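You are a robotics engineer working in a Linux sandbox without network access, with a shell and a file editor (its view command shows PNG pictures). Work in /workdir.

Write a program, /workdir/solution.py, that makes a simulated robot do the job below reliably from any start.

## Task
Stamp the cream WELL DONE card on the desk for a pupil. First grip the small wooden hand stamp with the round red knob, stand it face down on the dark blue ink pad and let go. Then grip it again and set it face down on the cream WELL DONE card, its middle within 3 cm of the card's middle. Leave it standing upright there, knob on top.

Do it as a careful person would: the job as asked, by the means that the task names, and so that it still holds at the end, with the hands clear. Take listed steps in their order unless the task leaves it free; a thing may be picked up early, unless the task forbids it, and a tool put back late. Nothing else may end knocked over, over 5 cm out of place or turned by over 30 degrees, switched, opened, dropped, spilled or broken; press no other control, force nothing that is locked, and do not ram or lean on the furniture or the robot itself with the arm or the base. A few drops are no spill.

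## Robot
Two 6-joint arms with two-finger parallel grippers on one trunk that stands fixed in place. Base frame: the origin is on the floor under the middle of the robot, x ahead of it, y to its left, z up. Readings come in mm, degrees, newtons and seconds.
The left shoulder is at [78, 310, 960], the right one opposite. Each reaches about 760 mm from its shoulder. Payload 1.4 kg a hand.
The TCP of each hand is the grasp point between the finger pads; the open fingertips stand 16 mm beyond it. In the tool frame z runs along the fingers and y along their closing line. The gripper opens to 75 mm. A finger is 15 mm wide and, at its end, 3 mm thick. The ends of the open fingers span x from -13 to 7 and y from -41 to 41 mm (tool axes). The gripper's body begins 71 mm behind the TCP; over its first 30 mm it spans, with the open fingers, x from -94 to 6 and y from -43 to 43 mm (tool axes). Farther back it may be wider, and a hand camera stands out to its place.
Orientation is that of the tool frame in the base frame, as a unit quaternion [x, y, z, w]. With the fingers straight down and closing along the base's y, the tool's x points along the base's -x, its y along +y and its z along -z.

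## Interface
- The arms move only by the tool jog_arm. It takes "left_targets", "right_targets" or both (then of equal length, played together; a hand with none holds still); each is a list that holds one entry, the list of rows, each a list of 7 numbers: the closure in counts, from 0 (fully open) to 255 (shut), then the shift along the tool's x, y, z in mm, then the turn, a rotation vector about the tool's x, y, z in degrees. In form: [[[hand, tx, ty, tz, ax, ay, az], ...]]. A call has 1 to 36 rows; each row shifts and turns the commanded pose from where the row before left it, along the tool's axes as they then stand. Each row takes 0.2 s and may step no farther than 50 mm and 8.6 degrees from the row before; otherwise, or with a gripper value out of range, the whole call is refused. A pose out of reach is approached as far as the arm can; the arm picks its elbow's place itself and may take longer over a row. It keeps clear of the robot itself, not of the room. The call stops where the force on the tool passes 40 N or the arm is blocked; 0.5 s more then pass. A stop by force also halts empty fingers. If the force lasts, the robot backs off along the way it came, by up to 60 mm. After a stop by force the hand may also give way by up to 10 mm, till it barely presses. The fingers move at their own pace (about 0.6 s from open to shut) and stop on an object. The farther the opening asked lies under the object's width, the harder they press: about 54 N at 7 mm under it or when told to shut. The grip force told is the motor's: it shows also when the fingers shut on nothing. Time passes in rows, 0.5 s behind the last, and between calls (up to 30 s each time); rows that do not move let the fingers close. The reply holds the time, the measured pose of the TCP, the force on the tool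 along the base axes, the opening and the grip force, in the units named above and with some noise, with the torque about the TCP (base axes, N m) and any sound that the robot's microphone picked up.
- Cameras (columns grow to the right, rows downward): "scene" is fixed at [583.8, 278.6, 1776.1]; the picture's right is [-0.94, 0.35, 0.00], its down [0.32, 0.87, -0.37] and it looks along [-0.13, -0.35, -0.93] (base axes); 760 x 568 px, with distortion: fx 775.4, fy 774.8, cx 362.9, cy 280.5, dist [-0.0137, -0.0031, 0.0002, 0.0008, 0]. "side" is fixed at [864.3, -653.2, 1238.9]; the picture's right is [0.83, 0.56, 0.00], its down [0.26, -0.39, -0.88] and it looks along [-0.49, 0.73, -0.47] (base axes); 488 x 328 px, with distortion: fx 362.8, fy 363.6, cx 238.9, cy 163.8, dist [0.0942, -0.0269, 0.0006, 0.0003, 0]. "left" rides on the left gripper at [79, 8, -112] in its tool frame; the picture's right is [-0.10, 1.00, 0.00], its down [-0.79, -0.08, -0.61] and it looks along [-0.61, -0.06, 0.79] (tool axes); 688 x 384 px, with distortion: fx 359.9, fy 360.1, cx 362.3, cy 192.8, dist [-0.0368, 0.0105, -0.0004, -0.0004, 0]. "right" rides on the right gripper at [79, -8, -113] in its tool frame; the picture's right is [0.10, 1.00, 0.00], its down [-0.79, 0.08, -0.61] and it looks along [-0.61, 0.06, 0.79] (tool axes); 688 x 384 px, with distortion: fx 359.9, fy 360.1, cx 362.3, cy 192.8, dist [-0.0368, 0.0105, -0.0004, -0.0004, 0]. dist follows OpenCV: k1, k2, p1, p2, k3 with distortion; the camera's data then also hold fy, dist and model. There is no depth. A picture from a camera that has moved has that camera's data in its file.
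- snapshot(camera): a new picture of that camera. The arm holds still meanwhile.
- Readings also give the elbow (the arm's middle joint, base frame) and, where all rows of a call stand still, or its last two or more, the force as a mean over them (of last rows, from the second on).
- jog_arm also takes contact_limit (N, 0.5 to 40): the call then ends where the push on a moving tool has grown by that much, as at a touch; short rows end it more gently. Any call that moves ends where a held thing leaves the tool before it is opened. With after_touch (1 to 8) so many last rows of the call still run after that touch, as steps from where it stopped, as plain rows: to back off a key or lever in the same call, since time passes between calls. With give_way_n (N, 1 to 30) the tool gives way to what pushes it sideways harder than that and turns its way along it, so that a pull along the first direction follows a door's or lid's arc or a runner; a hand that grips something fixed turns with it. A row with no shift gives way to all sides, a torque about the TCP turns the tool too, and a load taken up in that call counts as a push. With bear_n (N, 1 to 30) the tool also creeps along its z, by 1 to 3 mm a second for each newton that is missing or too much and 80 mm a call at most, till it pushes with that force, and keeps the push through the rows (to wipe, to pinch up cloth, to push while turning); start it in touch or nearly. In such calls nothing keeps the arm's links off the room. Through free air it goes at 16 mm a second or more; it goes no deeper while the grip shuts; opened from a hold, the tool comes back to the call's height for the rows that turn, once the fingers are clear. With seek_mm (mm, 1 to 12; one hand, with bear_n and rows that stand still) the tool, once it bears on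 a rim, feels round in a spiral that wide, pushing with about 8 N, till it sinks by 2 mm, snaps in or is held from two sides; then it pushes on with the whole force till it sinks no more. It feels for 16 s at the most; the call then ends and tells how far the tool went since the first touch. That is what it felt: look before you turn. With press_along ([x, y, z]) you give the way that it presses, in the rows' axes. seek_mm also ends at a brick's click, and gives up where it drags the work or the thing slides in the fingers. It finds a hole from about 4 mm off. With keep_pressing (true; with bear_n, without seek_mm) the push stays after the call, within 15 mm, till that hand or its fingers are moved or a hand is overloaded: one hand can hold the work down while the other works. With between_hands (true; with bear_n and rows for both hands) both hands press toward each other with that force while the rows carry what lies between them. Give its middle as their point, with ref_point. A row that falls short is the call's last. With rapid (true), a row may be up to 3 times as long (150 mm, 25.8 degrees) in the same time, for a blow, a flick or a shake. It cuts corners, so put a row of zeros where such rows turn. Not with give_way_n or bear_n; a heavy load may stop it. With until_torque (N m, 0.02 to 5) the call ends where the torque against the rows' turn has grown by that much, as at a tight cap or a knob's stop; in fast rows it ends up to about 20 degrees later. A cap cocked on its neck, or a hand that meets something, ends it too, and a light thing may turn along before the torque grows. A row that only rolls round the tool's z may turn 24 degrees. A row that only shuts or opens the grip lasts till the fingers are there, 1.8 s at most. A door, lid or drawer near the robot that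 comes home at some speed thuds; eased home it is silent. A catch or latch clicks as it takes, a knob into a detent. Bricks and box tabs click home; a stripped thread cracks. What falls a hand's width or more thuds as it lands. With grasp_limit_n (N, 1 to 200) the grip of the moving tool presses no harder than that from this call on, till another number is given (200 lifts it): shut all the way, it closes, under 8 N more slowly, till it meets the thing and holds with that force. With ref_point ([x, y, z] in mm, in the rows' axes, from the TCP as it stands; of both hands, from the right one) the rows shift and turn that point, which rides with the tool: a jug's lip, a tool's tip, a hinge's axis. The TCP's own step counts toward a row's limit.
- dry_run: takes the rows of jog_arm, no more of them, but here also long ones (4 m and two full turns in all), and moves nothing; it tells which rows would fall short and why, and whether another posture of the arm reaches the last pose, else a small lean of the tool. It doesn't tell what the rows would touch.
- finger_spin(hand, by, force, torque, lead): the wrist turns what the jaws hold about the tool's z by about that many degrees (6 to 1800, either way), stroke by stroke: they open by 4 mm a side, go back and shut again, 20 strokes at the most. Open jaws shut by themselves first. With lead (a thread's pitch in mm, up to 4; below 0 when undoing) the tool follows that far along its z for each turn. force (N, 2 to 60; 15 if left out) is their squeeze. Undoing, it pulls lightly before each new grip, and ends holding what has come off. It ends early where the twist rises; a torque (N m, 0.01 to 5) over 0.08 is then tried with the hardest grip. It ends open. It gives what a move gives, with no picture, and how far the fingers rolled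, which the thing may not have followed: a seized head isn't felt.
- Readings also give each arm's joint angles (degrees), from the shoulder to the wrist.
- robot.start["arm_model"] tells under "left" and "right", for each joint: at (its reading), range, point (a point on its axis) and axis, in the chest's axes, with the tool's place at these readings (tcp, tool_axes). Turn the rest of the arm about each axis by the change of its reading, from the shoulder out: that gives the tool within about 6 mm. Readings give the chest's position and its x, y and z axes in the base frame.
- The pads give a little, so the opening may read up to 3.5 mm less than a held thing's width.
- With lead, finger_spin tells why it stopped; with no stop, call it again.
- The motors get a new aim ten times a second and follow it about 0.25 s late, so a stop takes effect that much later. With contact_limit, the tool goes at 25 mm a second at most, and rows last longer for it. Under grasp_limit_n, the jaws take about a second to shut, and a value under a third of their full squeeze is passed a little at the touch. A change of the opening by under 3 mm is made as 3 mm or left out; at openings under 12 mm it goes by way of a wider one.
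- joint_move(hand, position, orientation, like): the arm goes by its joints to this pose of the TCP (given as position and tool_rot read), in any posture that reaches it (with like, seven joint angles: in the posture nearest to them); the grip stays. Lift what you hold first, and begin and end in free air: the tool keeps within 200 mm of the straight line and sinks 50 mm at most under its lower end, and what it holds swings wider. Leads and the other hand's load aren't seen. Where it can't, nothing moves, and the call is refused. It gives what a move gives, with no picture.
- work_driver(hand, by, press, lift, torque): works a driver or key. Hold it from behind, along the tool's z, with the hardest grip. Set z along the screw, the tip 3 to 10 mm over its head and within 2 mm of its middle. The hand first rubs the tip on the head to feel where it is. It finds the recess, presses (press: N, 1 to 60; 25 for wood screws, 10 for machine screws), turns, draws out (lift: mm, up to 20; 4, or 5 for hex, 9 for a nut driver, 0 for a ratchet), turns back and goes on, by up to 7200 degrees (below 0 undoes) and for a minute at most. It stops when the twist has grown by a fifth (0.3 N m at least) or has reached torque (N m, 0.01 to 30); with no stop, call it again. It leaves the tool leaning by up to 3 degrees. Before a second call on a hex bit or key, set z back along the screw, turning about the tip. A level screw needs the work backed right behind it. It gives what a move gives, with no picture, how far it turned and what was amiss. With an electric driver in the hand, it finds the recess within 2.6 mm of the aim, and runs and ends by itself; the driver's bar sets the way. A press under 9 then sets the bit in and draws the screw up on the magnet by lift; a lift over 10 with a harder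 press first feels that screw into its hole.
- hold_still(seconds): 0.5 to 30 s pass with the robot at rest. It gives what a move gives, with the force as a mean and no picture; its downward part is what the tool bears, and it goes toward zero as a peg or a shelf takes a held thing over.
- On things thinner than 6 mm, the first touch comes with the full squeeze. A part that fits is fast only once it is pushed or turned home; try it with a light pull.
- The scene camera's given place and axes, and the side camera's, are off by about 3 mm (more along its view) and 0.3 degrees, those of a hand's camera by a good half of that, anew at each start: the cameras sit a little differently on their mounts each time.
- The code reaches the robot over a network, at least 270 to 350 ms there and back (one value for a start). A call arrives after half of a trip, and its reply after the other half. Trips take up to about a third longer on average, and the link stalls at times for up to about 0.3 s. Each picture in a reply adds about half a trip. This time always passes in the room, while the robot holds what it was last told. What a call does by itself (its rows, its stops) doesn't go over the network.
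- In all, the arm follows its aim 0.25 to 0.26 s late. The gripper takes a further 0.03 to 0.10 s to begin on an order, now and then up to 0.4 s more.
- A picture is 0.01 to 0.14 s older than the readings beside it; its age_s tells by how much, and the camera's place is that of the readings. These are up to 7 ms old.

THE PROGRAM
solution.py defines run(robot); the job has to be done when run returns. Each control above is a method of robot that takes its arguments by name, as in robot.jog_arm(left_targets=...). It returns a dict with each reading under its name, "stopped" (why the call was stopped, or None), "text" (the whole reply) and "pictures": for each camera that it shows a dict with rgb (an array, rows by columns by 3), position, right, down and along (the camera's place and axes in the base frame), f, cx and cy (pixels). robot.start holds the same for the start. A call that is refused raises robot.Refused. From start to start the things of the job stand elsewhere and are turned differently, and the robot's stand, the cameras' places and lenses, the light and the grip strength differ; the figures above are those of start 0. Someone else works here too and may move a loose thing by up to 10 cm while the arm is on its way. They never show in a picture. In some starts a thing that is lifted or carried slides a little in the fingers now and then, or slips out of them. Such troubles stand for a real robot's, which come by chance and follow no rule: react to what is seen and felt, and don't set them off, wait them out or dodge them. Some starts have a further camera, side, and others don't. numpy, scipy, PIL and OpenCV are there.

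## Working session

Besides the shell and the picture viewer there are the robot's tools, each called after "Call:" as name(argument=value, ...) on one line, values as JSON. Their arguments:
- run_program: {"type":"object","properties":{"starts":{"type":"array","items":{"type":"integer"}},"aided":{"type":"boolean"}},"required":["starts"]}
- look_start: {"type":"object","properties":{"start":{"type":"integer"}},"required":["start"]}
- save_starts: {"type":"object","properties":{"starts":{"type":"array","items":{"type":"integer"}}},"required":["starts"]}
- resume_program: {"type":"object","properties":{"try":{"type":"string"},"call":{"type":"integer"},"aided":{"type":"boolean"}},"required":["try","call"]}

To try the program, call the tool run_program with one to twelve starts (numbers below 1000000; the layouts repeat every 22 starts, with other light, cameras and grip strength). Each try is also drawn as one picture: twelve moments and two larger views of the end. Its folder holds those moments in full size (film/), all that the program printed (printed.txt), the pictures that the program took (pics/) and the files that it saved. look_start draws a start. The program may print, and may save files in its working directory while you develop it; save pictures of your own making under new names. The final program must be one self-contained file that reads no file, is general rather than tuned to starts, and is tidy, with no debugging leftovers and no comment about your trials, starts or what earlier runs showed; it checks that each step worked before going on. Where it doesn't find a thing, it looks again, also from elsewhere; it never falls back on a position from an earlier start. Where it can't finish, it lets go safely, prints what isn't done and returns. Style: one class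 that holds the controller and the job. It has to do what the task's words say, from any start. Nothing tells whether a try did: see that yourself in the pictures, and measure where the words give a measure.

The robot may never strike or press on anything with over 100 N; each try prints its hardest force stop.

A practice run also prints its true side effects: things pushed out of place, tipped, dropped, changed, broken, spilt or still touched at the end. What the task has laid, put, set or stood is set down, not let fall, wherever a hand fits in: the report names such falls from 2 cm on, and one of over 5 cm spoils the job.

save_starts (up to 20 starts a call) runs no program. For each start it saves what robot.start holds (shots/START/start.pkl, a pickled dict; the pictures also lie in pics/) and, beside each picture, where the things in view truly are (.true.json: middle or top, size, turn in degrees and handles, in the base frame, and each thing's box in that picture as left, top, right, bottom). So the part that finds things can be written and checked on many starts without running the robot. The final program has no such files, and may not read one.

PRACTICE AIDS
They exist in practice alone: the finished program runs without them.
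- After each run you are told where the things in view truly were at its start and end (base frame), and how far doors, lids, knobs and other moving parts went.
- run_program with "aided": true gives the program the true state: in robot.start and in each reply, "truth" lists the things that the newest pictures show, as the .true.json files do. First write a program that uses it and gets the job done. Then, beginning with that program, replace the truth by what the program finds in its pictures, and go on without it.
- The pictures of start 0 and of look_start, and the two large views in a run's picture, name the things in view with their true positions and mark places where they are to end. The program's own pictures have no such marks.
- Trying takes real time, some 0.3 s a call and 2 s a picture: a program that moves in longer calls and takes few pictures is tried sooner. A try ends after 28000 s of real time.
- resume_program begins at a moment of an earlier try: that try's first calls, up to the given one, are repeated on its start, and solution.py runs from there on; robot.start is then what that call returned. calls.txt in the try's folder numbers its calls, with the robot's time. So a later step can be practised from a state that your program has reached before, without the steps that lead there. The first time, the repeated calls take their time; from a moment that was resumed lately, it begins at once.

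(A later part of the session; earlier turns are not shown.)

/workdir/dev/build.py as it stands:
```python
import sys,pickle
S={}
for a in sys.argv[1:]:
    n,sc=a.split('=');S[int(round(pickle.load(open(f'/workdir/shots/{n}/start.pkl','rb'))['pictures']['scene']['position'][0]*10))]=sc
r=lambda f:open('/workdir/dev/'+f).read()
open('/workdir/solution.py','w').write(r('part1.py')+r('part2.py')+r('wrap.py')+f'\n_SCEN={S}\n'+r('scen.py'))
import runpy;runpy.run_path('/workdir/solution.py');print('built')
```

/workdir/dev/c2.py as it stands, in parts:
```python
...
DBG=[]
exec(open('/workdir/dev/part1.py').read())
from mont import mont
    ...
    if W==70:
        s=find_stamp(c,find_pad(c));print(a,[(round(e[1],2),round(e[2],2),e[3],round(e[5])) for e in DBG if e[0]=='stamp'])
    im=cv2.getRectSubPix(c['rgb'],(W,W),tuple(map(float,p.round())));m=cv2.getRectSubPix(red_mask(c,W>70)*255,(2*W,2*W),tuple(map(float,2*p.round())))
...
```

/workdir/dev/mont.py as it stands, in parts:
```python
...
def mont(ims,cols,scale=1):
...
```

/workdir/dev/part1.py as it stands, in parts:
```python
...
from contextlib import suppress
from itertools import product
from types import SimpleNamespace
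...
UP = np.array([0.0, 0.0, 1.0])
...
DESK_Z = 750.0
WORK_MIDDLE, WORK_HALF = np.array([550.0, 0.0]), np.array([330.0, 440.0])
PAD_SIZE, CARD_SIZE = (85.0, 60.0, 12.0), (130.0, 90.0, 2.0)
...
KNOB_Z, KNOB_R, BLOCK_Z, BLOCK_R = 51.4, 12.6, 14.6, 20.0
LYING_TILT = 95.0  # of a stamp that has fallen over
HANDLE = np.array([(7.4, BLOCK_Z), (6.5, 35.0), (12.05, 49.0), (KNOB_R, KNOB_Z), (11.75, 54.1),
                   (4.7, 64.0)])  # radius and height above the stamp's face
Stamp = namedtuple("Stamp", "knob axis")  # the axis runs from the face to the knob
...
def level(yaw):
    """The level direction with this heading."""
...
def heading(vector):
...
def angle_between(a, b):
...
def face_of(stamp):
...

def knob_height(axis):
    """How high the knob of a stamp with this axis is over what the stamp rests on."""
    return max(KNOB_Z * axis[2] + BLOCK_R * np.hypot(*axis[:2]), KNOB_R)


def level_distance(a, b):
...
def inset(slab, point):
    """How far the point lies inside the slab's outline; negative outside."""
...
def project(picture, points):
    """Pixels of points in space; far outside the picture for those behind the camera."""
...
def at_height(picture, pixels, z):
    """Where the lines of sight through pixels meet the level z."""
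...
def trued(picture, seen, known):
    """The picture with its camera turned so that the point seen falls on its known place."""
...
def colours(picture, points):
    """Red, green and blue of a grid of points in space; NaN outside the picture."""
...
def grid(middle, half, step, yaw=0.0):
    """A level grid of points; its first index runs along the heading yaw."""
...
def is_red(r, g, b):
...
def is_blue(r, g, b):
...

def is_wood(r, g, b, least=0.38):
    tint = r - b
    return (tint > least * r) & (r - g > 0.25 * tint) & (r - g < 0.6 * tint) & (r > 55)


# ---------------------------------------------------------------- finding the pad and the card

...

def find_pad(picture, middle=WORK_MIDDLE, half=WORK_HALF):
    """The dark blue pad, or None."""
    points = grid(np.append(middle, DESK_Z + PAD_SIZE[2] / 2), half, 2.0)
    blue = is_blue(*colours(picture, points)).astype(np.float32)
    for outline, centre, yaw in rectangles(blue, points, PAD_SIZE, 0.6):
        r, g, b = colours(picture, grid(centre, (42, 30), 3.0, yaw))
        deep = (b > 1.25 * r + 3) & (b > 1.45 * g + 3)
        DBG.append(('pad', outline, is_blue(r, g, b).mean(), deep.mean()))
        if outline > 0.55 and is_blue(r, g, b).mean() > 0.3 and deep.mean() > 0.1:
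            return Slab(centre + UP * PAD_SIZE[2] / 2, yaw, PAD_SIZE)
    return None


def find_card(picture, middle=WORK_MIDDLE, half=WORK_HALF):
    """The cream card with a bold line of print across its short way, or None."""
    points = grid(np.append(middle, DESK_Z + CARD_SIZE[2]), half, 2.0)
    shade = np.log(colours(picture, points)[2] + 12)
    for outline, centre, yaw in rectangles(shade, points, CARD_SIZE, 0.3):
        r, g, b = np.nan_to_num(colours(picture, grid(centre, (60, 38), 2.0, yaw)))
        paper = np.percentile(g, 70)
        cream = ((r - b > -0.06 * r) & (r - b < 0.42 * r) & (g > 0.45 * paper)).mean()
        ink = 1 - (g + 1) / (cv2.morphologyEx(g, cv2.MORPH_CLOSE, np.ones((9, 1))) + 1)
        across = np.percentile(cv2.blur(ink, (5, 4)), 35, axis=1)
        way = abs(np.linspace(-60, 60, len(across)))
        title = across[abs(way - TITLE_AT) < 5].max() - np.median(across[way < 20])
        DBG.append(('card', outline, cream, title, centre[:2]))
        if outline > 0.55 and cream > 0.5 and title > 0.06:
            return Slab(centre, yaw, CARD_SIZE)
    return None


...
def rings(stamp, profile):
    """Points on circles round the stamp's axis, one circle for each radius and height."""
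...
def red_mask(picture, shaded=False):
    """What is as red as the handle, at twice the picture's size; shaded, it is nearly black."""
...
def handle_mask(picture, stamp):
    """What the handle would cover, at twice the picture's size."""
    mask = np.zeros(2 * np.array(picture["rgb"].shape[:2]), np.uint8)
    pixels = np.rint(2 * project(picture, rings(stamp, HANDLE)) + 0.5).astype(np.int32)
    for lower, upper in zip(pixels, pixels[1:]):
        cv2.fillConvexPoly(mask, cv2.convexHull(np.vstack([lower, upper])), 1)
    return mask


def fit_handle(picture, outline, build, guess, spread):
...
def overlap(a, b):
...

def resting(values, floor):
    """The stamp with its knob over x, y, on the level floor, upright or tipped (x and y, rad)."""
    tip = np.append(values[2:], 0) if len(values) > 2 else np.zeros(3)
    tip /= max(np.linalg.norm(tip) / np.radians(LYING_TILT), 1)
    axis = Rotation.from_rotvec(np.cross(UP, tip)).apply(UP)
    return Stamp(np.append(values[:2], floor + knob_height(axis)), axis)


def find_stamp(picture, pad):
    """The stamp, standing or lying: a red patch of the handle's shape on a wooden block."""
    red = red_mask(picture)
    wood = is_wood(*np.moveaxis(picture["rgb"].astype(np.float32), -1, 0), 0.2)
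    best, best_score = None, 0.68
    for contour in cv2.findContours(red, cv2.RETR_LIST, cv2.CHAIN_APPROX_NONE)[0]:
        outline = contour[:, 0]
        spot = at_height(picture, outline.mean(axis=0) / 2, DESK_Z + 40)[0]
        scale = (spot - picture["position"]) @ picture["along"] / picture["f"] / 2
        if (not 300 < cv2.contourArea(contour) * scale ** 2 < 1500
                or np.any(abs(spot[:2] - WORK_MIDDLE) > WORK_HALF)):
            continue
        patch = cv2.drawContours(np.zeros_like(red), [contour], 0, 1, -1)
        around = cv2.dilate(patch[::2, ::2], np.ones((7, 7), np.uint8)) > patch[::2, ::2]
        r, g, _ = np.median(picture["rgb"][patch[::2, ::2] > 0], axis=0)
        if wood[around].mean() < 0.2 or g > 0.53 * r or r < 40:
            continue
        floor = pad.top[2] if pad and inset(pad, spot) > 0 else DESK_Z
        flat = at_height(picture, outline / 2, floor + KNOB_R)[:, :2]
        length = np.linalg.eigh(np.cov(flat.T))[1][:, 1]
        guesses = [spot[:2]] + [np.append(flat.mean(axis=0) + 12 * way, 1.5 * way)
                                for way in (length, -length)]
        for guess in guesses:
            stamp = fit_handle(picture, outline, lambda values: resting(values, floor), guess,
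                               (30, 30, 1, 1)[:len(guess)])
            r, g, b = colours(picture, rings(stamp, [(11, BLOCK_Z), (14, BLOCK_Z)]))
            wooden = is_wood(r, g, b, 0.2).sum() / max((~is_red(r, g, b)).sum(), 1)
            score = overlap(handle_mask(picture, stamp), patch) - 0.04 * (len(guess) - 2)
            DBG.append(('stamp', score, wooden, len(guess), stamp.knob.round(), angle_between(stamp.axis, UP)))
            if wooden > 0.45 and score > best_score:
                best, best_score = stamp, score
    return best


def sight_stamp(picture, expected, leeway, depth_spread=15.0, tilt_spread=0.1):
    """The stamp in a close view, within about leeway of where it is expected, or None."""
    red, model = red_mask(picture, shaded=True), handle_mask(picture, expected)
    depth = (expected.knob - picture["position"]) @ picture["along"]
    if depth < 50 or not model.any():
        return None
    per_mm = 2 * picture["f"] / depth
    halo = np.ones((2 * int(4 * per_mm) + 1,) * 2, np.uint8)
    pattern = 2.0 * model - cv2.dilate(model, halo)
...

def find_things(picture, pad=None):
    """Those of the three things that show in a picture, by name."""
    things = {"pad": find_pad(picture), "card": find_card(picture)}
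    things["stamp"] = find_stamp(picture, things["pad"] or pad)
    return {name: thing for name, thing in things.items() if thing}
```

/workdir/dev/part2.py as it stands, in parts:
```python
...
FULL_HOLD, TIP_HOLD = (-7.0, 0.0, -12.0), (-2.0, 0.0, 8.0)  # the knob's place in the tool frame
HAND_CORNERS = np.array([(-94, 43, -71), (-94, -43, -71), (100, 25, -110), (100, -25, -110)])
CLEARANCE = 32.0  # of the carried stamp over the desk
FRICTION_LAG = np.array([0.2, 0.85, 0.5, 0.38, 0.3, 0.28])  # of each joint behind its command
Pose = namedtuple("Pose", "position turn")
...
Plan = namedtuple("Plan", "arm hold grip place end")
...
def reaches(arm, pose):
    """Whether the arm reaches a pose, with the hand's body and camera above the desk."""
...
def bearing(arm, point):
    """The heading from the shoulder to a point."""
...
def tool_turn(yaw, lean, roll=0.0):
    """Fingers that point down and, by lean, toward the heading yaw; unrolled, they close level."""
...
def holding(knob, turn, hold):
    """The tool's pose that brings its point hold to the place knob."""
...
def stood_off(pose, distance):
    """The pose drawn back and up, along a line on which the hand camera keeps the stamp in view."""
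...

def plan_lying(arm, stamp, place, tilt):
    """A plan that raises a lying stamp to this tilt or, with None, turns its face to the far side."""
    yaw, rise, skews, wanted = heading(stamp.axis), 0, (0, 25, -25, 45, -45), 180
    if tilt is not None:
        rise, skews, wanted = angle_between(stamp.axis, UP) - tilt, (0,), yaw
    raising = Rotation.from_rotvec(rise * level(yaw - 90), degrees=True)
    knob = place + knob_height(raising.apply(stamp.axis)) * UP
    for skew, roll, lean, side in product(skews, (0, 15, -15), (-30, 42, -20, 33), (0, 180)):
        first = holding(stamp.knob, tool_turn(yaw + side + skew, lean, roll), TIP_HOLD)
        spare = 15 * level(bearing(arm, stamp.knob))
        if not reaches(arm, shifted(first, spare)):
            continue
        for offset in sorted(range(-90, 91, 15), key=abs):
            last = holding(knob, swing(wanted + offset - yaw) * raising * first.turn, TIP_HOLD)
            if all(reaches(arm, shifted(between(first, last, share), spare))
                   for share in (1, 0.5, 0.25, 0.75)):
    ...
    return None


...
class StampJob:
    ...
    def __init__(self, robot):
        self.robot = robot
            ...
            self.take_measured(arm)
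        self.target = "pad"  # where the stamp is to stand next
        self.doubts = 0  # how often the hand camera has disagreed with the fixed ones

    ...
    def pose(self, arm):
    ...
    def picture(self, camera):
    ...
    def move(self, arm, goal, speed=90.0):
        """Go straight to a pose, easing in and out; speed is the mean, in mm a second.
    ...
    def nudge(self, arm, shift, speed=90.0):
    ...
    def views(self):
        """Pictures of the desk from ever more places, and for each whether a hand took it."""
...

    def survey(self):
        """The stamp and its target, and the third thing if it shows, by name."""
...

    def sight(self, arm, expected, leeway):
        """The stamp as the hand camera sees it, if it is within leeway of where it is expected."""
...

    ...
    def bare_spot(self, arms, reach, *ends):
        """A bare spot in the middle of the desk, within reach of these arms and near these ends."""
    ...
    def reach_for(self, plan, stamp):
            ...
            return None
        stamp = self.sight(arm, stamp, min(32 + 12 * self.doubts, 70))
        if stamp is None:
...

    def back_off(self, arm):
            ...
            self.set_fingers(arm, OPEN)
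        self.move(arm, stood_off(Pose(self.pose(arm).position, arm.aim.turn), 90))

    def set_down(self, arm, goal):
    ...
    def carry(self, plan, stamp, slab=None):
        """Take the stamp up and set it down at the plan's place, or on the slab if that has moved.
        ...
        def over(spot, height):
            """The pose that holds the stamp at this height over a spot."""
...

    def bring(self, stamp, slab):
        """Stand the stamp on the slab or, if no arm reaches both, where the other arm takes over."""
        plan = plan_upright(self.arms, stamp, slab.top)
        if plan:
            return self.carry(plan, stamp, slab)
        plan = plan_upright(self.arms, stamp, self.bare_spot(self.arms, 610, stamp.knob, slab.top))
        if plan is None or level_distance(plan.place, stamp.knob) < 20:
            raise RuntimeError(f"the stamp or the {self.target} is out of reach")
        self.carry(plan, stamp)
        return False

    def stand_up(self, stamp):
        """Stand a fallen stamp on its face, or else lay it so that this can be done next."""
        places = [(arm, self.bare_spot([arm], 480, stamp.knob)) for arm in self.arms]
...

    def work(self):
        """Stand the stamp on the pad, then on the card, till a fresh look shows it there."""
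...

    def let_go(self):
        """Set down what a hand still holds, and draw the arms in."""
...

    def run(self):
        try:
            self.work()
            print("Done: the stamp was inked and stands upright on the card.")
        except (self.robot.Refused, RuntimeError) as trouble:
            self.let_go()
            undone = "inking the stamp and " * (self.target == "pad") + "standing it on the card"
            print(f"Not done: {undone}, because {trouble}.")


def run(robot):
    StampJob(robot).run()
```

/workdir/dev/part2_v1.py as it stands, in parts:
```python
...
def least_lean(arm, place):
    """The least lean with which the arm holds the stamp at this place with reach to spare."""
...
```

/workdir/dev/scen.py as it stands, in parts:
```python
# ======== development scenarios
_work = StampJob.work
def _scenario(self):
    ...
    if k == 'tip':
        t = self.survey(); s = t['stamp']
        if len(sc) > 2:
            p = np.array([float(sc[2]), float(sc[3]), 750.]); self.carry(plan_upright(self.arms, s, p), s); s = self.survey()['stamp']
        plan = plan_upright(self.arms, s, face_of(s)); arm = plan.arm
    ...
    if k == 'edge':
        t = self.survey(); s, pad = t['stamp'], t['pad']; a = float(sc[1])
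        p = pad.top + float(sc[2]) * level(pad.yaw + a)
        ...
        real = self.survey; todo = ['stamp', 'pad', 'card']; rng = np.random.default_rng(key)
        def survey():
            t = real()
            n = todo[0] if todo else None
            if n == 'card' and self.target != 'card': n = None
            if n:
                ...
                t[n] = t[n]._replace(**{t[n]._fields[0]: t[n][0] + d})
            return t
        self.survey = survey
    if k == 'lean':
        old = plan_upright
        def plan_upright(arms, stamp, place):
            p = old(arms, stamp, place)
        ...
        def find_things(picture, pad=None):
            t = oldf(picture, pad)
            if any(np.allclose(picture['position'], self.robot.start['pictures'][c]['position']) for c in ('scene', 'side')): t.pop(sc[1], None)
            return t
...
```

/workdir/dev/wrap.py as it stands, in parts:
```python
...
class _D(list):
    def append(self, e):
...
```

View /workdir/dev/m.png

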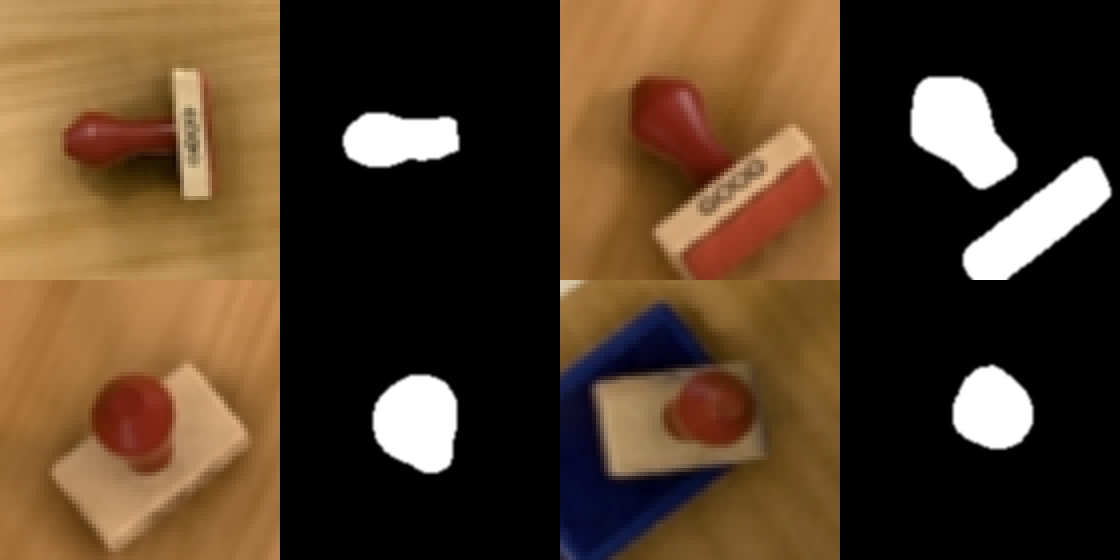

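```bash
cd /workdir/dev && python3 - <<'E'
s=open('part1.py').read()
s=s.replace('''        cv2.fillConvexPoly(mask, cv2.convexHull(np.vstack([lower, upper])), 1)
''','''        cv2.fillConvexPoly(mask, cv2.convexHull(np.vstack([lower, upper])), 1)
    if (picture["position"] - face_of(stamp)) @ stamp.axis < 0:  # the block stands in front
        cv2.fillConvexPoly(mask, block, 0)
''')
s=s.replace('''    pixels = np.rint(2 * project(picture, rings(stamp, HANDLE)) + 0.5).astype(np.int32)
    for lower, upper in zip(pixels, pixels[1:]):''','''    circles = project(picture, rings(stamp, [(BLOCK_R, BLOCK_Z), *HANDLE]))
    block, *handle = np.rint(2 * circles + 0.5).astype(np.int32)
    for lower, upper in zip(handle, handle[1:]):''')
open('part1.py','w').write(s)
s=open('c2.py').read().replace('(round(e[1],2),round(e[2],2),e[3],round(e[5]))','f"{e[1]:.2f} {e[2]:.2f} {e[3]} {e[4]} {e[5]:.0f}"');open('c2.py','w').write(s)
E
python3 c2.py 012_start20:15 013_start14:19; python3 -c "
import pickle;L=pickle.load(open('/workdir/runs/013_start14/log.pkl','rb'));p=L[19][2]['pictures']['scene'];print(p['position'],p['along'],p['f'])"
```

```text
012_start20:15 ['0.53 0.93 2 [479. 132. 801.] 0', '0.65 1.00 4 [482. 156. 771.] 88', '0.82 1.00 4 [481. 133. 766.] 95']
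013_start14:19 ['0.34 0.95 2 [526. 166. 801.] 0', '0.73 0.95 4 [543. 169. 775.] 84', '0.74 1.00 4 [531. 149. 782.] 76', '0.80 0.89 2 [570. 143. 801.] 0', '0.53 1.00 4 [569. 140. 766.] 95', '0.35 0.97 4 [587. 124. 768.] 93']
[ 286.   375.1 1700.8] [ 0.1618 -0.4199 -0.8931] 775.4
```

```bash
cd /workdir/dev && cat > c3.py <<'E'
import pickle,sys
DBG=[]
exec(open('/workdir/dev/part1.py').read())
from mont import mont
np.set_printoptions(suppress=True,precision=2)
ims=[];fits=[];_f=fit_handle
def fit_handle(*a):
    s=_f(*a);fits.append(s);return s
for a in sys.argv[1:]:
    run,i=a.split(':');log=pickle.load(open(f'/workdir/runs/{run}/log.pkl','rb'));n,kw,r=log[int(i)];c=r['pictures'][kw['camera']]
    T={x['name']:x for e in log[:int(i)+1] for x in e[2].get('truth') or []}
    p=project(c,np.array(T['marking stamp']['centre']));W=90;fits.clear();find_stamp(c,find_pad(c));print(T['marking stamp'])
    for s in fits[-3:]:
        big=cv2.resize(c['rgb'][...,::-1],None,fx=2,fy=2);cv2.drawContours(big,cv2.findContours(handle_mask(c,s),1,1)[0],-1,(0,255,0),1);print(s)
        ims.append(cv2.resize(cv2.getRectSubPix(big,(2*W,2*W),tuple(map(float,2*p.round()))),(280,280)))
cv2.imwrite('m.png',mont(ims,3,1))
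E
python3 c3.py 013_start14:19
```

```text
{'name': 'marking stamp', 'centre': [569.0, 138.0, 764.0], 'size': [54.0, 32.0, 64.0], 'yaw': -118.0, 'tilt': 95, 'foot_top_z': [746.0, 783.0]}
Stamp(knob=array([569.78, 143.21, 801.4 ]), axis=array([0., 0., 1.]))
Stamp(knob=array([568.79, 139.6 , 765.52]), axis=array([-0.88,  0.47, -0.09]))
Stamp(knob=array([587.36, 124.02, 767.66]), axis=array([ 0.78, -0.63, -0.05]))
```

View /workdir/dev/m.png

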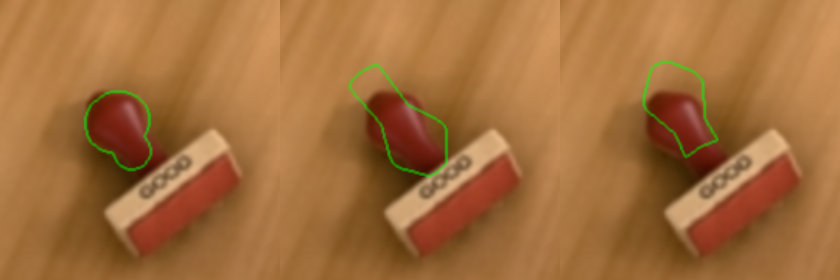

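```bash
cd /workdir/dev && python3 - <<'E'
s=open('part1.py').read()
old=s[s.index('def resting('):s.index('def sight_stamp(')]
new='''def resting(values, floor):
    """The stamp with its knob over x, y, on the level floor: upright, or lying with a heading."""
    axis = UP
    if len(values) > 2:
        axis = Rotation.from_euler("ZY", [values[2], LYING_TILT], degrees=True).apply(UP)
    return Stamp(np.append(values[:2], floor + knob_height(axis)), axis)


def postures(picture, outline, floor):
    """The standing stamp and the two lying ones that best explain the outline of a red patch."""
    build = partial(resting, floor=floor)
    spot = at_height(picture, outline.mean(axis=0) / 2, floor + 40)[0]
    yield fit_handle(picture, outline, build, spot[:2], (30, 30))
    flat = at_height(picture, outline / 2, floor + KNOB_R)[:, :2]
    middle = flat.mean(axis=0)
    length = np.linalg.eigh(np.cov(flat.T))[1][:, 1]
    for way in (length, -length):
        knob_end = outline[(flat - middle) @ way > -14]  # the block may hide the other end
        yield fit_handle(picture, knob_end, build, [*(middle + 8 * way), heading(way)], (30, 30, 20))


def find_stamp(picture, pad):
    """The stamp, standing or lying: a red patch of the handle's shape on a wooden block."""
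    red = red_mask(picture)
    wood = is_wood(*np.moveaxis(picture["rgb"].astype(np.float32), -1, 0), 0.2)
    best, best_score = None, 0.68
    for contour in cv2.findContours(red, cv2.RETR_LIST, cv2.CHAIN_APPROX_NONE)[0]:
        outline = contour[:, 0]
        spot = at_height(picture, outline.mean(axis=0) / 2, DESK_Z + 40)[0]
        scale = (spot - picture["position"]) @ picture["along"] / picture["f"] / 2
        if (not 300 < cv2.contourArea(contour) * scale ** 2 < 1500
                or np.any(abs(spot[:2] - WORK_MIDDLE) > WORK_HALF)):
            continue
        patch = cv2.drawContours(np.zeros_like(red), [contour], 0, 1, -1)
        around = cv2.dilate(patch[::2, ::2], np.ones((7, 7), np.uint8)) > patch[::2, ::2]
        r, g, _ = np.median(picture["rgb"][patch[::2, ::2] > 0], axis=0)
        if wood[around].mean() < 0.2 or g > 0.53 * r or r < 40:
            continue
        floor = pad.top[2] if pad and inset(pad, spot) > 0 else DESK_Z
        for stamp in postures(picture, outline, floor):
            r, g, b = colours(picture, rings(stamp, [(11, BLOCK_Z), (14, BLOCK_Z)]))
            wooden = is_wood(r, g, b, 0.2).sum() / max((~is_red(r, g, b)).sum(), 1)
            score = overlap(handle_mask(picture, stamp), patch) - 0.04 * is_lying(stamp)
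            DBG.append(('stamp', score, wooden, 2 + 2 * is_lying(stamp), stamp.knob.round(), heading(stamp.axis)))
            if wooden > 0.45 and score > best_score:
                best, best_score = stamp, score
    return best


'''
s=s.replace(old,new)
s=s.replace('from itertools import','from functools import partial\nfrom itertools import')
s=s.replace('''def knob_height(''','''def is_lying(stamp):
    return stamp.axis[2] < 0.5


def knob_height(''')
open('part1.py','w').write(s)
E
python3 c2.py 012_start20:15 013_start14:19; cat ev.py | head -40
```

```text
012_start20:15 ['0.53 0.93 2 [479. 132. 801.] 0', '0.64 0.96 4 [483. 156. 765.] 96', '0.84 1.00 4 [481. 133. 765.] -91']
013_start14:19 ['0.34 0.95 2 [526. 166. 801.] 0', '0.76 0.91 4 [546. 168. 765.] 60', '0.69 0.86 4 [535. 144. 765.] -114', '0.80 0.89 2 [570. 143. 801.] 0', '0.55 1.00 4 [569. 141. 765.] 164', '0.85 0.90 4 [582. 133. 765.] -27']
import pickle,json,sys,time,os,numpy as np
from multiprocessing import Pool
DBG=[]
exec(open('/workdir/dev/part1.py').read())
cv2.setNumThreads(1)
np.set_printoptions(suppress=True,linewidth=200,precision=2)
cam=sys.argv[1]
def one(s):
    d=pickle.load(open(f'/workdir/shots/{s}/start.pkl','rb'));c=d['pictures'][cam]
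    th={t['name']:t for k in d['pictures'] for t in json.load(open(f'/workdir/shots/{s}/pics/000_{k}.true.json'))['things']}
    vis={t['name'] for t in json.load(open(f'/workdir/shots/{s}/pics/000_{cam}.true.json'))['things']}
    DBG.clear();pad=find_pad(c);card=find_card(c);st=find_stamp(c,pad);out={}
    for k,p,n in(('pad',pad,'ink pad'),('card',card,'award card'),('stamp',st,'marking stamp')):
        L=[x for x in DBG if x[0]==k]
        sc=(max(L,key=lambda x:x[1]*(x[2]>.45))[1:3] if k=='stamp' else L[-1][1:4]) if L else ()
        out[k]=(None if p is None else np.linalg.norm(p[0][:2]-th[n]['centre'][:2]),n in vis,sc,p is not None and k=='stamp' and angle_between(p.axis,UP))
    return s,out
R=Pool(2).map(one,eval(sys.argv[2]));lim=float(sys.argv[3]) if len(sys.argv)>3 else 20
for k in('pad','card','stamp'):
    ok=[o[k] for s,o in R if o[k][0] is not None and o[k][0]<lim]
    print(k,'ok',len(ok),'of visible',sum(o[k][1] for s,o in R),'err p50/95/max',ok and np.percentile([x[0] for x in ok],[50,95,100]).round(),'scores min/p5',ok and np.percentile([x[2] for x in ok],[0,5],axis=0).ravel())
    print('  missed',[s for s,o in R if o[k][0] is None and o[k][1]],'wrong',[(s,round(o[k][0])) for s,o in R if o[k][0] is not None and o[k][0]>=lim],'tilted',[(s,round(o[k][3])) for s,o in R if o[k][3]])
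```

```bash
cd /workdir/dev && export OMP_NUM_THREADS=1; (python3 ev.py scene "range(100)"; python3 ev.py side "range(100)") | cut -c1-400
```

```text
pad ok 100 of visible 100 err p50/95/max [ 4.  9. 13.] scores min/p5 [0.68 0.83 0.77 0.89 0.87 0.83]
  missed [] wrong [] tilted []
card ok 100 of visible 100 err p50/95/max [ 4. 10. 12.] scores min/p5 [0.68 0.72 0.12 0.91 0.98 0.19]
  missed [] wrong [] tilted []
stamp ok 99 of visible 100 err p50/95/max [ 4.  9. 11.] scores min/p5 [0.73 0.69 0.83 0.85]
  missed [42] wrong [] tilted []
pad ok 86 of visible 100 err p50/95/max [ 4. 12. 15.] scores min/p5 [0.55 0.48 0.21 0.57 0.57 0.28]
  missed [0, 9, 11, 20, 29, 50, 52, 54, 60, 66, 70, 85, 89, 97] wrong [] tilted []
card ok 98 of visible 100 err p50/95/max [ 4. 11. 14.] scores min/p5 [0.69 0.82 0.07 0.78 0.94 0.08]
  missed [0, 14] wrong [] tilted []
stamp ok 98 of visible 100 err p50/95/max [ 4. 11. 15.] scores min/p5 [0.7  0.81 0.76 0.95]
  missed [1, 43] wrong [] tilted []
```

```bash
cd /workdir/dev && export OMP_NUM_THREADS=1; cat > mg.py <<'E'
import pickle,glob,sys
from multiprocessing import Pool
DBG=[]
exec(open('/workdir/dev/part1.py').read());cv2.setNumThreads(1)
def m(c):
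    DBG.clear();find_stamp(c,find_pad(c));L=[e for e in DBG if e[0]=='stamp' and e[2]>.45]
    return max([e[1] for e in L if e[3]==2],default=0),max([e[1] for e in L if e[3]==4],default=0)
def one(f):
    d=pickle.load(open(f,'rb'))
    if 'shots' in f: return [(f.split('/')[-2]+k,*m(d['pictures'][k])) for k in('scene','side') if k in d['pictures']]
    o=[];last=None
    for i,(n,kw,r) in enumerate(d):
        if n=='jog_arm': last=r
        if n=='snapshot' and kw['camera']=='scene' and last and min(last['left_position'][2],last['right_position'][2])>950 and all(t['tilt']<20 for t in r['truth'] if t['name']=='marking stamp'): o.append((f.split('/')[-2]+f':{i}',*m(r['pictures']['scene'])))
    return o
R=sum(Pool(2).map(one,glob.glob('/workdir/shots/*/start.pkl')+glob.glob('/workdir/runs/*/log.pkl')),[])
print(len(R),'least margins',[f'{n} {a:.2f}/{b:.2f}' for n,a,b in sorted(R,key=lambda x:x[1]-x[2])[:10]])
print('least upright',[f'{n} {a:.2f}' for n,a,b in sorted(R,key=lambda x:x[1])[:10]])
E
python3 mg.py
```

```text
344 least margins ['007_start3:76 0.83/0.84', '42scene 0.00/0.00', '014_start15:76 0.00/0.00', '013_start21:20 0.79/0.78', '013_start21:43 0.78/0.75', '013_start21:44 0.81/0.77', '014_start17:37 0.85/0.81', '014_start17:38 0.86/0.81', '014_start22:27 0.82/0.76', '76scene 0.92/0.86']
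least upright ['42scene 0.00', '014_start15:76 0.00', '43side 0.58', '1side 0.68', '97side 0.70', '63scene 0.73', '72side 0.74', '19side 0.74', '63side 0.75', '9side 0.75']
```

```bash
cd /workdir/dev && python3 c2.py 007_start3:76 014_start15:76 013_start21:20 013_start21:43 014_start17:37 014_start22:27 | cut -c1-200
```

```text
007_start3:76 ['0.83 0.95 2 [ 491. -180.  801.] 0', '0.54 0.00 4 [ 501. -192.  765.] 125', '0.84 1.00 4 [ 503. -195.  765.] -56']
014_start15:76 ['0.94 0.42 2 [507. -26. 801.] 0', '0.54 0.00 4 [505. -27. 765.] 117', '0.56 0.00 4 [506. -28. 765.] -62']
013_start21:20 ['0.79 0.97 2 [ 447. -146.  813.] 0', '0.53 1.00 4 [ 448. -163.  777.] 84', '0.78 0.69 4 [ 447. -166.  777.] -99']
013_start21:43 ['0.78 0.97 2 [ 475. -146.  813.] 0', '0.55 1.00 4 [ 476. -160.  777.] 92', '0.75 0.78 4 [ 475. -165.  777.] -88']
014_start17:37 ['0.85 0.97 2 [652. -80. 813.] 0', '0.49 1.00 4 [670. -90. 777.] 153', '0.81 0.72 4 [671. -91. 777.] -34']
014_start22:27 ['0.31 1.00 2 [ 824. -288.  801.] 0', '0.46 0.75 4 [ 825. -317.  765.] -141', '0.56 0.56 4 [ 853. -306.  765.] 6', '0.82 0.94 2 [ 659. -236.  813.] 0', '0.49 1.00 4 [ 657. -249.  777.] 
```

View /workdir/dev/m.png

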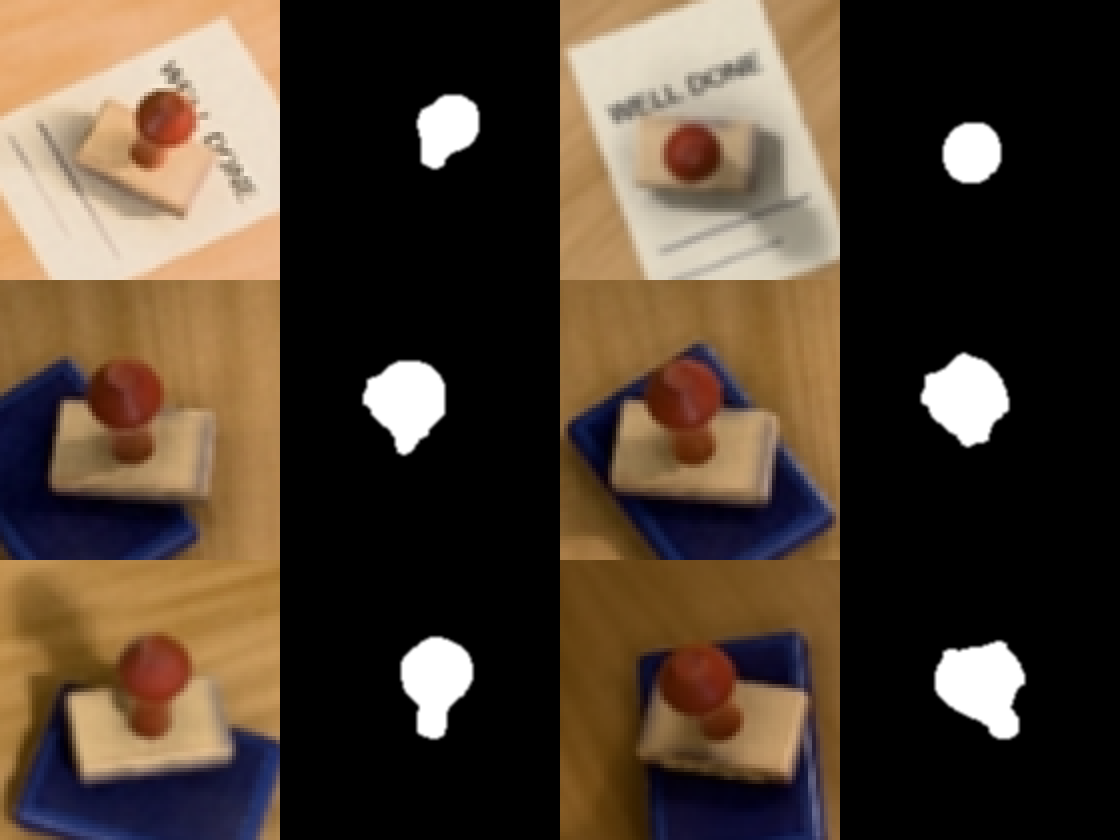

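```bash
cd /workdir/dev && export OMP_NUM_THREADS=1; cat > samples.py <<'E'
import pickle,glob,json
S=[]
for f in sorted(glob.glob('/workdir/shots/*/start.pkl')):
    d=pickle.load(open(f,'rb'));n=f.split('/')[-2]
    th={t['name']:t for k in d['pictures'] for t in json.load(open(f'/workdir/shots/{n}/pics/000_{k}.true.json'))['things']}
    S+=[(n+k,d['pictures'][k],th) for k in('scene','side') if k in d['pictures']]
for f in sorted(glob.glob('/workdir/runs/*/log.pkl')):
    last=None;th={}
    for i,(n,kw,r) in enumerate(pickle.load(open(f,'rb'))):
        th={**th,**{t['name']:t for t in r.get('truth') or []}}
        if n=='jog_arm': last=r
        if th and n=='snapshot' and kw['camera'] in('scene','side') and last and min(last['left_position'][2],last['right_position'][2])>950: S.append((f.split('/')[-2]+f':{i}',r['pictures'][kw['camera']],th))
pickle.dump(S,open('/workdir/dev/samples.pkl','wb'));print(len(S))
E
python3 samples.py; python3 - <<'E'
import pickle
DBG=[]
exec(open('/workdir/dev/part1.py').read())
R=[]
for n,c,th in pickle.load(open('samples.pkl','rb')):
    t=th['marking stamp']
    if t['tilt']>10 or n=='42scene': continue
    red=red_mask(c);k=np.array(t['centre'])+19.4*UP;p=2*project(c,k)
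    o=min(cv2.findContours(red,cv2.RETR_LIST,1)[0],key=lambda o:np.linalg.norm(o[:,0].mean(0)-p))[:,0]
    s=fit_handle(c,o,partial(resting,floor=k[2]-KNOB_Z),k[:2],(30,30))
    r,g,b=colours(c,rings(s,[(11,BLOCK_Z),(14,BLOCK_Z)]));m=~is_red(r,g,b)
    h=((r-g)/np.maximum(r-b,1))[m]
    R.append((n,np.median(((r-b)/r)[m]),np.median(h),np.median(r[m]),is_wood(r,g,b,.2)[m].mean(),m.mean()))
for j,w in((1,'tint'),(2,'hue'),(3,'r'),(4,'wooden'),(5,'nonred')):
    L=sorted(R,key=lambda x:x[j]);print(w,[f'{x[0]} {x[j]:.2f}' for x in L[:5]],'med %.2f'%L[len(L)//2][j],[f'{x[0]} {x[j]:.2f}' for x in L[-4:]])
E
```

```text
358
tint ['87side 0.30', '014_start28:51 0.31', '94side 0.32', '92side 0.33', '62side 0.33'] med 0.44 ['85side 0.56', '8side 0.57', '78side 0.60', '72side 0.60']
hue ['63side 0.35', '80scene 0.35', '63scene 0.35', '87side 0.37', '81side 0.37'] med 0.46 ['014_start23:49 0.54', '71scene 0.54', '44side 0.57', '014_start15:76 0.60']
r ['013_start16:30 88.32', '013_start16:29 88.62', '004_start0:35 105.13', '013_start18:28 110.31', '013_start18:27 110.45'] med 170.31 ['88scene 238.62', '10side 242.57', '50scene 244.62', '90side 249.82']
wooden ['014_start15:76 0.42', '71scene 0.69', '013_start18:7 0.71', '006_start1:58 0.76', '54scene 0.79'] med 0.97 ['014_start22:49 1.00', '014_start24:55 1.00', '014_start25:3 1.00', '014_start26:51 1.00']
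nonred ['18scene 0.48', '013_start18:3 0.48', '54scene 0.50', '94scene 0.50', '007_start10:3 0.50'] med 0.73 ['65side 0.88', '97side 0.88', '0side 0.90', '63side 0.90']
```

```bash
cd /workdir/dev && export OMP_NUM_THREADS=1; python3 - <<'E'
s=open('part1.py').read()
old=s[s.index('def is_wood('):s.index('# ---------------------------------------------------------------- finding the pad')]
s=s.replace(old,'''def is_wood(r, g, b, slack=0.0):
    """The desk's colour; with slack, also that of the stamp's paler block."""
    tint = r - b
    hue = (r - g > 0.25 * tint) & (r - g < (0.6 + slack) * tint)
    return hue & (tint > (0.38 - slack) * r) & (r > 55)


''')
s=s.replace('''def find_stamp(picture, pad):
    """The stamp, standing or lying: a red patch of the handle's shape on a wooden block."""''','''def find_stamp(picture, pad, favour=0.15):
    """The stamp, standing or lying: a red patch of the handle's shape on a wooden block.

    Seen aslant the two postures can look alike; favour is the lead that standing is given.
    """''')
s=s.replace('''    best, best_score = None, 0.68
''','''    best, best_score = None, 0.0
''')
s=s.replace('''            score = overlap(handle_mask(picture, stamp), patch) - 0.04 * is_lying(stamp)
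            DBG.append(('stamp', score,''','''            likeness = overlap(handle_mask(picture, stamp), patch)
            score, least = (likeness, 0.75) if is_lying(stamp) else (likeness + favour, 0.66)
            DBG.append(('stamp', likeness,''')
s=s.replace("if wooden > 0.45 and score > best_score:","if wooden > 0.45 and likeness > least and score > best_score:")
s=s.replace('''def find_things(picture, pad=None):''','''def find_things(picture, pad, favour):''').replace('''things["pad"] or pad)''','''things["pad"] or pad, favour)''')
open('part1.py','w').write(s)
E
cat > ev2.py <<'E'
import pickle,sys
from multiprocessing import Pool
DBG=[]
exec(open('/workdir/dev/part1.py').read());cv2.setNumThreads(1)
S=pickle.load(open('/workdir/dev/samples.pkl','rb'))
def one(i):
    n,c,th=S[i];DBG.clear();f=find_things(c,None,0.15);o={}
    for k,m in(('pad','ink pad'),('card','award card'),('stamp','marking stamp')):
        o[k]=level_distance(f[k][0],np.array(th[m]['centre'])) if k in f else None
        L=[e for e in DBG if e[0]==k]
        if k!='stamp': o[k+'s']=L[-1][1:4] if k in f else L[0][1:4]
    t=th['marking stamp'];o['cls']='stamp' in f and is_lying(f['stamp'])!=(t['tilt']>45)
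    o['false']=max([e[1] for e in L if e[2]>.45 and level_distance(e[4],np.array(t['centre']))>110],default=0)
    o['on']=min(('pad','ink pad'),('card','award card'),key=lambda k:level_distance(np.array(th[k[1]]['centre']),np.array(t['centre'])))[0] if ':' in n else ''
    return n,o
R=Pool(2).map(one,range(len(S)))
for k in('pad','card','stamp'):
    print(k,'missed',[n for n,o in R if o[k] is None],'wrong',[(n,round(o[k])) for n,o in R if o[k] and o[k]>15])
for k in('pad','card'):
    for j in range(3): print(k,j,[f"{n} {o[k+'s'][j]:.2f}" for n,o in sorted([x for x in R if 'side' not in x[0]],key=lambda x:x[1][k+'s'][j])[:6]])
print('class',[n for n,o in R if o['cls']],'false',[f"{n} {o['false']:.2f}" for n,o in sorted(R,key=lambda x:-x[1]['false'])[:6]])
E
python3 ev2.py | cut -c1-330
```

```text
pad missed ['0side', '11side', '20side', '29side', '50side', '52side', '54side', '60side', '66side', '70side', '85side', '89side', '9side', '97side'] wrong []
card missed ['0side', '14side', '013_start21:70', '013_start21:71', '013_start21:72', '013_start21:74'] wrong []
stamp missed ['42scene', '43side'] wrong [('22side', 15), ('012_start20:15', 21), ('012_start20:16', 21), ('012_start20:17', 21), ('013_start21:71', 16)]
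pad 0 ['007_start9:27 0.65', '013_start16:29 0.66', '013_start16:30 0.66', '007_start3:49 0.66', '014_start15:77 0.67', '007_start13:51 0.68']
pad 1 ['007_start3:49 0.40', '007_start13:51 0.41', '006_start8:51 0.43', '006_start4:30 0.43', '014_start22:26 0.44', '014_start22:27 0.44']
pad 2 ['013_start21:71 0.25', '007_start3:49 0.35', '006_start8:51 0.37', '007_start13:51 0.38', '006_start4:30 0.38', '014_start22:26 0.40']
card 0 ['42scene 0.68', '27scene 0.76', '3scene 0.80', '006_start3:8 0.81', '006_start3:26 0.81', '006_start3:25 0.81']
card 1 ['013_start21:71 0.71', '42scene 0.72', '014_start22:49 0.76', '004_start0:63 0.77', '006_start5:111 0.79', '013_start21:74 0.80']
card 2 ['013_start21:71 0.00', '013_start21:72 0.05', '013_start21:70 0.05', '013_start21:74 0.05', '014_start15:77 0.07', '013_start21:77 0.08']
class ['013_start14:19', '013_start14:23', '013_start14:27', '013_start14:31', '013_start14:35', '013_start14:39', '013_start14:43', '013_start14:47', '013_start14:51'] false ['88side 0.79', '56side 0.74', '66scene 0.73', '006_start2:35 0.72', '18side 0.72', '54scene 0.71']
```

```bash
cd /workdir/dev && export OMP_NUM_THREADS=1; cat > ev3.py <<'E'
import pickle,sys
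from multiprocessing import Pool
DBG=[]
exec(open('/workdir/dev/part1.py').read());cv2.setNumThreads(1)
from mont import mont
S=pickle.load(open('/workdir/dev/samples.pkl','rb'))
def one(i):
    n,c,th=S[i];DBG.clear();find_stamp(c,None)
    return [(e[1]-(.75 if e[3]==4 else .66),i,e) for e in DBG if e[2]>.45 and level_distance(e[4],np.array(th['marking stamp']['centre']))>110]
R=sorted(sum(Pool(2).map(one,range(len(S))),[]),key=lambda x:-x[0])[:8];ims=[]
for m,i,e in R:
    n,c,th=S[i];print(n,f'{e[1]:.2f} {e[2]:.2f}',e[3],e[4])
    ims.append(cv2.resize(cv2.getRectSubPix(c['rgb'],(70,70),tuple(map(float,project(c,e[4]))))[...,::-1],(160,160)))
cv2.imwrite('m.png',mont(ims,8,1))
print({k:v['size'] for n,c,th in S for k,v in th.items() if ('card' in k or 'paper' in k) and 'size' in v})
E
python3 ev3.py
```

```text
54scene 0.71 0.96 2 [ 311. -103.  801.]
88side 0.79 1.18 4 [ 893. -432.  765.]
45scene 0.70 0.69 2 [309. 206. 801.]
56side 0.74 1.00 4 [ 782. -383.  765.]
66scene 0.73 1.00 4 [691. 440. 765.]
006_start2:35 0.72 1.71 4 [ 760. -379.  765.]
6scene 0.63 1.30 2 [ 705. -337.  801.]
18side 0.72 0.81 4 [ 864. -491.  765.]
{'award card': [90.0, 130.0, 2.0], 'recipe card in a pouch': [120.0, 85.0, 2.0], 'stack of spare paper': [216.0, 279.0, 8.0]}
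```

View /workdir/dev/m.png

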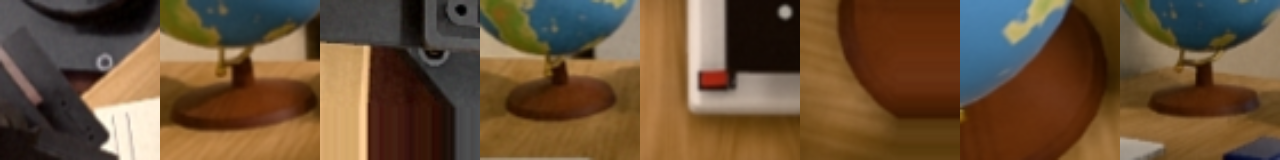

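```bash
cd /workdir/dev && python3 - <<'E'
s=open('part1.py').read()
def rep(a,b):
    global s
    assert s.count(a)==1,a
    s=s.replace(a,b)
rep('''def find_pad(picture, middle=WORK_MIDDLE, half=WORK_HALF):
    """The dark blue pad, or None."""
    points = grid(np.append(middle, DESK_Z + PAD_SIZE[2] / 2), half, 2.0)
''','''def is_at(slab, point):
    return slab is not None and level_distance(slab.top, point) < 30


def find_pad(picture, last=None):
    """The dark blue pad, or None. Where it was last seen, the stamp may hide more of it."""
    points = grid(np.append(WORK_MIDDLE, DESK_Z + PAD_SIZE[2] / 2), WORK_HALF, 2.0)
''')
rep('''        if outline > 0.55 and is_blue(r, g, b).mean() > 0.3 and deep.mean() > 0.1:
''','''        evidence = min(outline / 0.55, is_blue(r, g, b).mean() / 0.3, deep.mean() / 0.1)
        if evidence > (0.75 if is_at(last, centre) else 1):
''')
rep('''def find_card(picture, middle=WORK_MIDDLE, half=WORK_HALF):
    """The cream card with a bold line of print across its short way, or None."""
    points = grid(np.append(middle, DESK_Z + CARD_SIZE[2]), half, 2.0)
''','''def find_card(picture, last=None):
    """The cream card with a bold title, or None. Where it was last seen, that may be hidden."""
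    points = grid(np.append(WORK_MIDDLE, DESK_Z + CARD_SIZE[2]), WORK_HALF, 2.0)
''')
rep("cream > 0.5 and title > 0.06:","cream > 0.5 and (title > 0.06 or is_at(last, centre)):")
rep('''            wooden = is_wood(r, g, b, 0.2).sum() / max((~is_red(r, g, b)).sum(), 1)
''','''            block = ~is_red(r, g, b)
            wooden = is_wood(r, g, b, 0.2)[block].sum() / max(block.sum(), 1)
''')
rep("(likeness, 0.75) if","(likeness, 0.77) if")
s=s[:s.index('def find_things(')]+'''def find_things(picture, last, favour):
    """Those of the three things that show in a picture, by name; last is as they were last seen."""
    pad, card = find_pad(picture, last.get("pad")), find_card(picture, last.get("card"))
    stamp = find_stamp(picture, pad or last.get("pad"), favour)
    return {name: thing for name, thing in dict(pad=pad, card=card, stamp=stamp).items() if thing}
'''
open('part1.py','w').write(s)

s=open('part2.py').read()
old=s[s.index('def plan_upright('):s.index('def plan_lying(')]
rep(old,'''def least_lean(arm, foot):
    """The least lean of the fingers with which the arm reaches a stamp that stands at foot."""
    yaw = bearing(arm, foot)
    for lean in range(LEAST_LEAN, MOST_LEAN + 1, 2):
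        knob = foot + KNOB_Z * UP + min(MOST_LEAN - lean, 20) * level(yaw)  # with reach to spare
        if reaches(arm, holding(knob, tool_turn(yaw, lean), FULL_HOLD)):
            return lean
    return np.inf


def plan_upright(arms, stamp, place, limit=MOST_LEAN):
    """A plan for a standing stamp by the arm that need lean its fingers least, or None.

    The lean goes over limit only where a change of hands would not help.
    """
    leans = np.array([[least_lean(arm, foot) for foot in (face_of(stamp), place)] for arm in arms])
    best = leans.max(axis=1).argmin()
    arm, lean = arms[best], leans[best].max()
    if lean > np.clip(leans.min(axis=0).max(), limit, MOST_LEAN):
        return None
    grip, end = (tool_turn(bearing(arm, point), lean) for point in (stamp.knob, place))
    DBG.append(('plan', arm.name, int(lean), place))
    return Plan(arm, FULL_HOLD, grip, place, end)


''')
rep('''CLEARANCE = 32.0''','''LEAST_LEAN, SAFE_LEAN, MOST_LEAN = 35, 51, 61  # more gives reach, but lowers the hand camera
CLEARANCE = 32.0''')
rep('''        self.target = "pad"  # where the stamp is to stand next
''','''        self.things = {}  # the stamp, the pad and the card as they were last seen
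''')
old=s[s.index('    def survey(self):'):s.index('    def sight(self')]
rep(old,'''    def survey(self, target):
        """Look afresh for the stamp and the thing named target, and give them."""
        found, wanted = {}, {"stamp", target}
        find = partial(find_things, last=self.things, favour=0.0 if self.doubts % 2 else 0.15)
        for picture, by_hand in self.views():
            seen = find(picture)
            if by_hand:  # its aim is only roughly known, so a thing found before sets it right
                known = min(seen.keys() & found.keys(), default=None)
                seen = find(trued(picture, seen[known][0], found[known][0])) if known else {}
            found = {**seen, **found}
            self.things.update(found)
            if wanted <= found.keys():
                DBG.append(('survey', found['stamp'].knob, angle_between(found['stamp'].axis, UP), heading(found['stamp'].axis), *[(found[k].top) for k in ('pad', 'card') if k in found]))
                return found["stamp"], found[target]
        raise RuntimeError(f"no camera shows the {' or the '.join(sorted(wanted - found.keys()))}")

''')
rep('''        self.move(arm, stood_off(Pose(self.pose(arm).position, arm.aim.turn), 90))
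''','''        self.nudge(arm, 65 * UP - 45 * level(bearing(arm, self.pose(arm).position)), 60)
''')
old=s[s.index('    def bring('):s.index('    def stand_up(')]
rep(old,'''    def bring(self, stamp, slab):
        """Stand the stamp on the slab or, if no arm does for both, where the other takes over."""
        inked = slab.size == CARD_SIZE  # then it would mark the desk
        plan = plan_upright(self.arms, stamp, slab.top, MOST_LEAN if inked else SAFE_LEAN)
        if plan:
            return self.carry(plan, stamp, slab)
        plan = plan_upright(self.arms, stamp, self.bare_spot(self.arms, 610, stamp.knob, slab.top))
        if plan is None or level_distance(plan.place, stamp.knob) < 20:
            raise RuntimeError("the arms don't reach that far")
        self.carry(plan, stamp)
        return False

''')
old=s[s.index('    def work('):s.index('    def let_go(')]
rep(old,'''    def stand_on(self, target):
        """Stand the stamp on the pad or the card and let go, till a fresh look shows it there."""
        placings = 0
        for _ in range(9):
            stamp, slab = self.survey(target)
            if is_lying(stamp):
                self.stand_up(stamp)
                placings = 0
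            elif placings and level_distance(stamp.knob, slab.top) < min(12 + 5 * placings, 25):
                return
            else:
                placings = placings + 1 if self.bring(stamp, slab) else 0
        raise RuntimeError(f"the stamp would not come to stand on the {target}")

''')
old=s[s.index('    def run(self):'):s.index('def run(robot):')]
rep(old,'''    def run(self):
        undone = "inking the stamp and standing it on the card"
        try:
            self.stand_on("pad")
            undone = "standing the inked stamp on the card"
            self.stand_on("card")
            print("Done: the stamp was inked and stands upright on the card.")
        except (self.robot.Refused, RuntimeError) as trouble:
            self.let_go()
            print(f"Not done: {undone}, because {trouble}.")


''')
rep("min(32 + 12 * self.doubts, 70)","min(35 + 8 * self.doubts, 70)")
open('part2.py','w').write(s)

s=open('scen.py').read()
s=s.replace('StampJob.work','StampJob.run').replace("t = self.survey(); s = t['stamp']","s, pad = self.survey('pad')").replace("self.survey()['stamp']","self.survey('pad')[0]").replace("t = self.survey(); s, pad = t['stamp'], t['pad']","s, pad = self.survey('pad')")
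rep('''        def survey():
            t = real()
''','''        def survey(target):
            t = dict(zip(('stamp', target), real(target)))
''')
rep("if n == 'card' and self.target != 'card': n = None","if n not in t: n = None")
rep('''            return t
        self.survey''','''            return t['stamp'], t[target]
        self.survey''')
s=s.replace("def plan_upright(arms, stamp, place):","def plan_upright(arms, stamp, place, *a):").replace("def find_things(picture, pad=None):","def find_things(picture, **kw):").replace("oldf(picture, pad)","oldf(picture, **kw)").replace("for c in ('scene', 'side')):","for c in ('scene', 'side') if c in self.robot.start['pictures']):")
open('scen.py','w').write(s)
E
cd .. && python3 dev/build.py 14=tip:0 30=edge:90:36 31=blind:stamp 32=blind:pad 33=blind:card
```

```text
built
```

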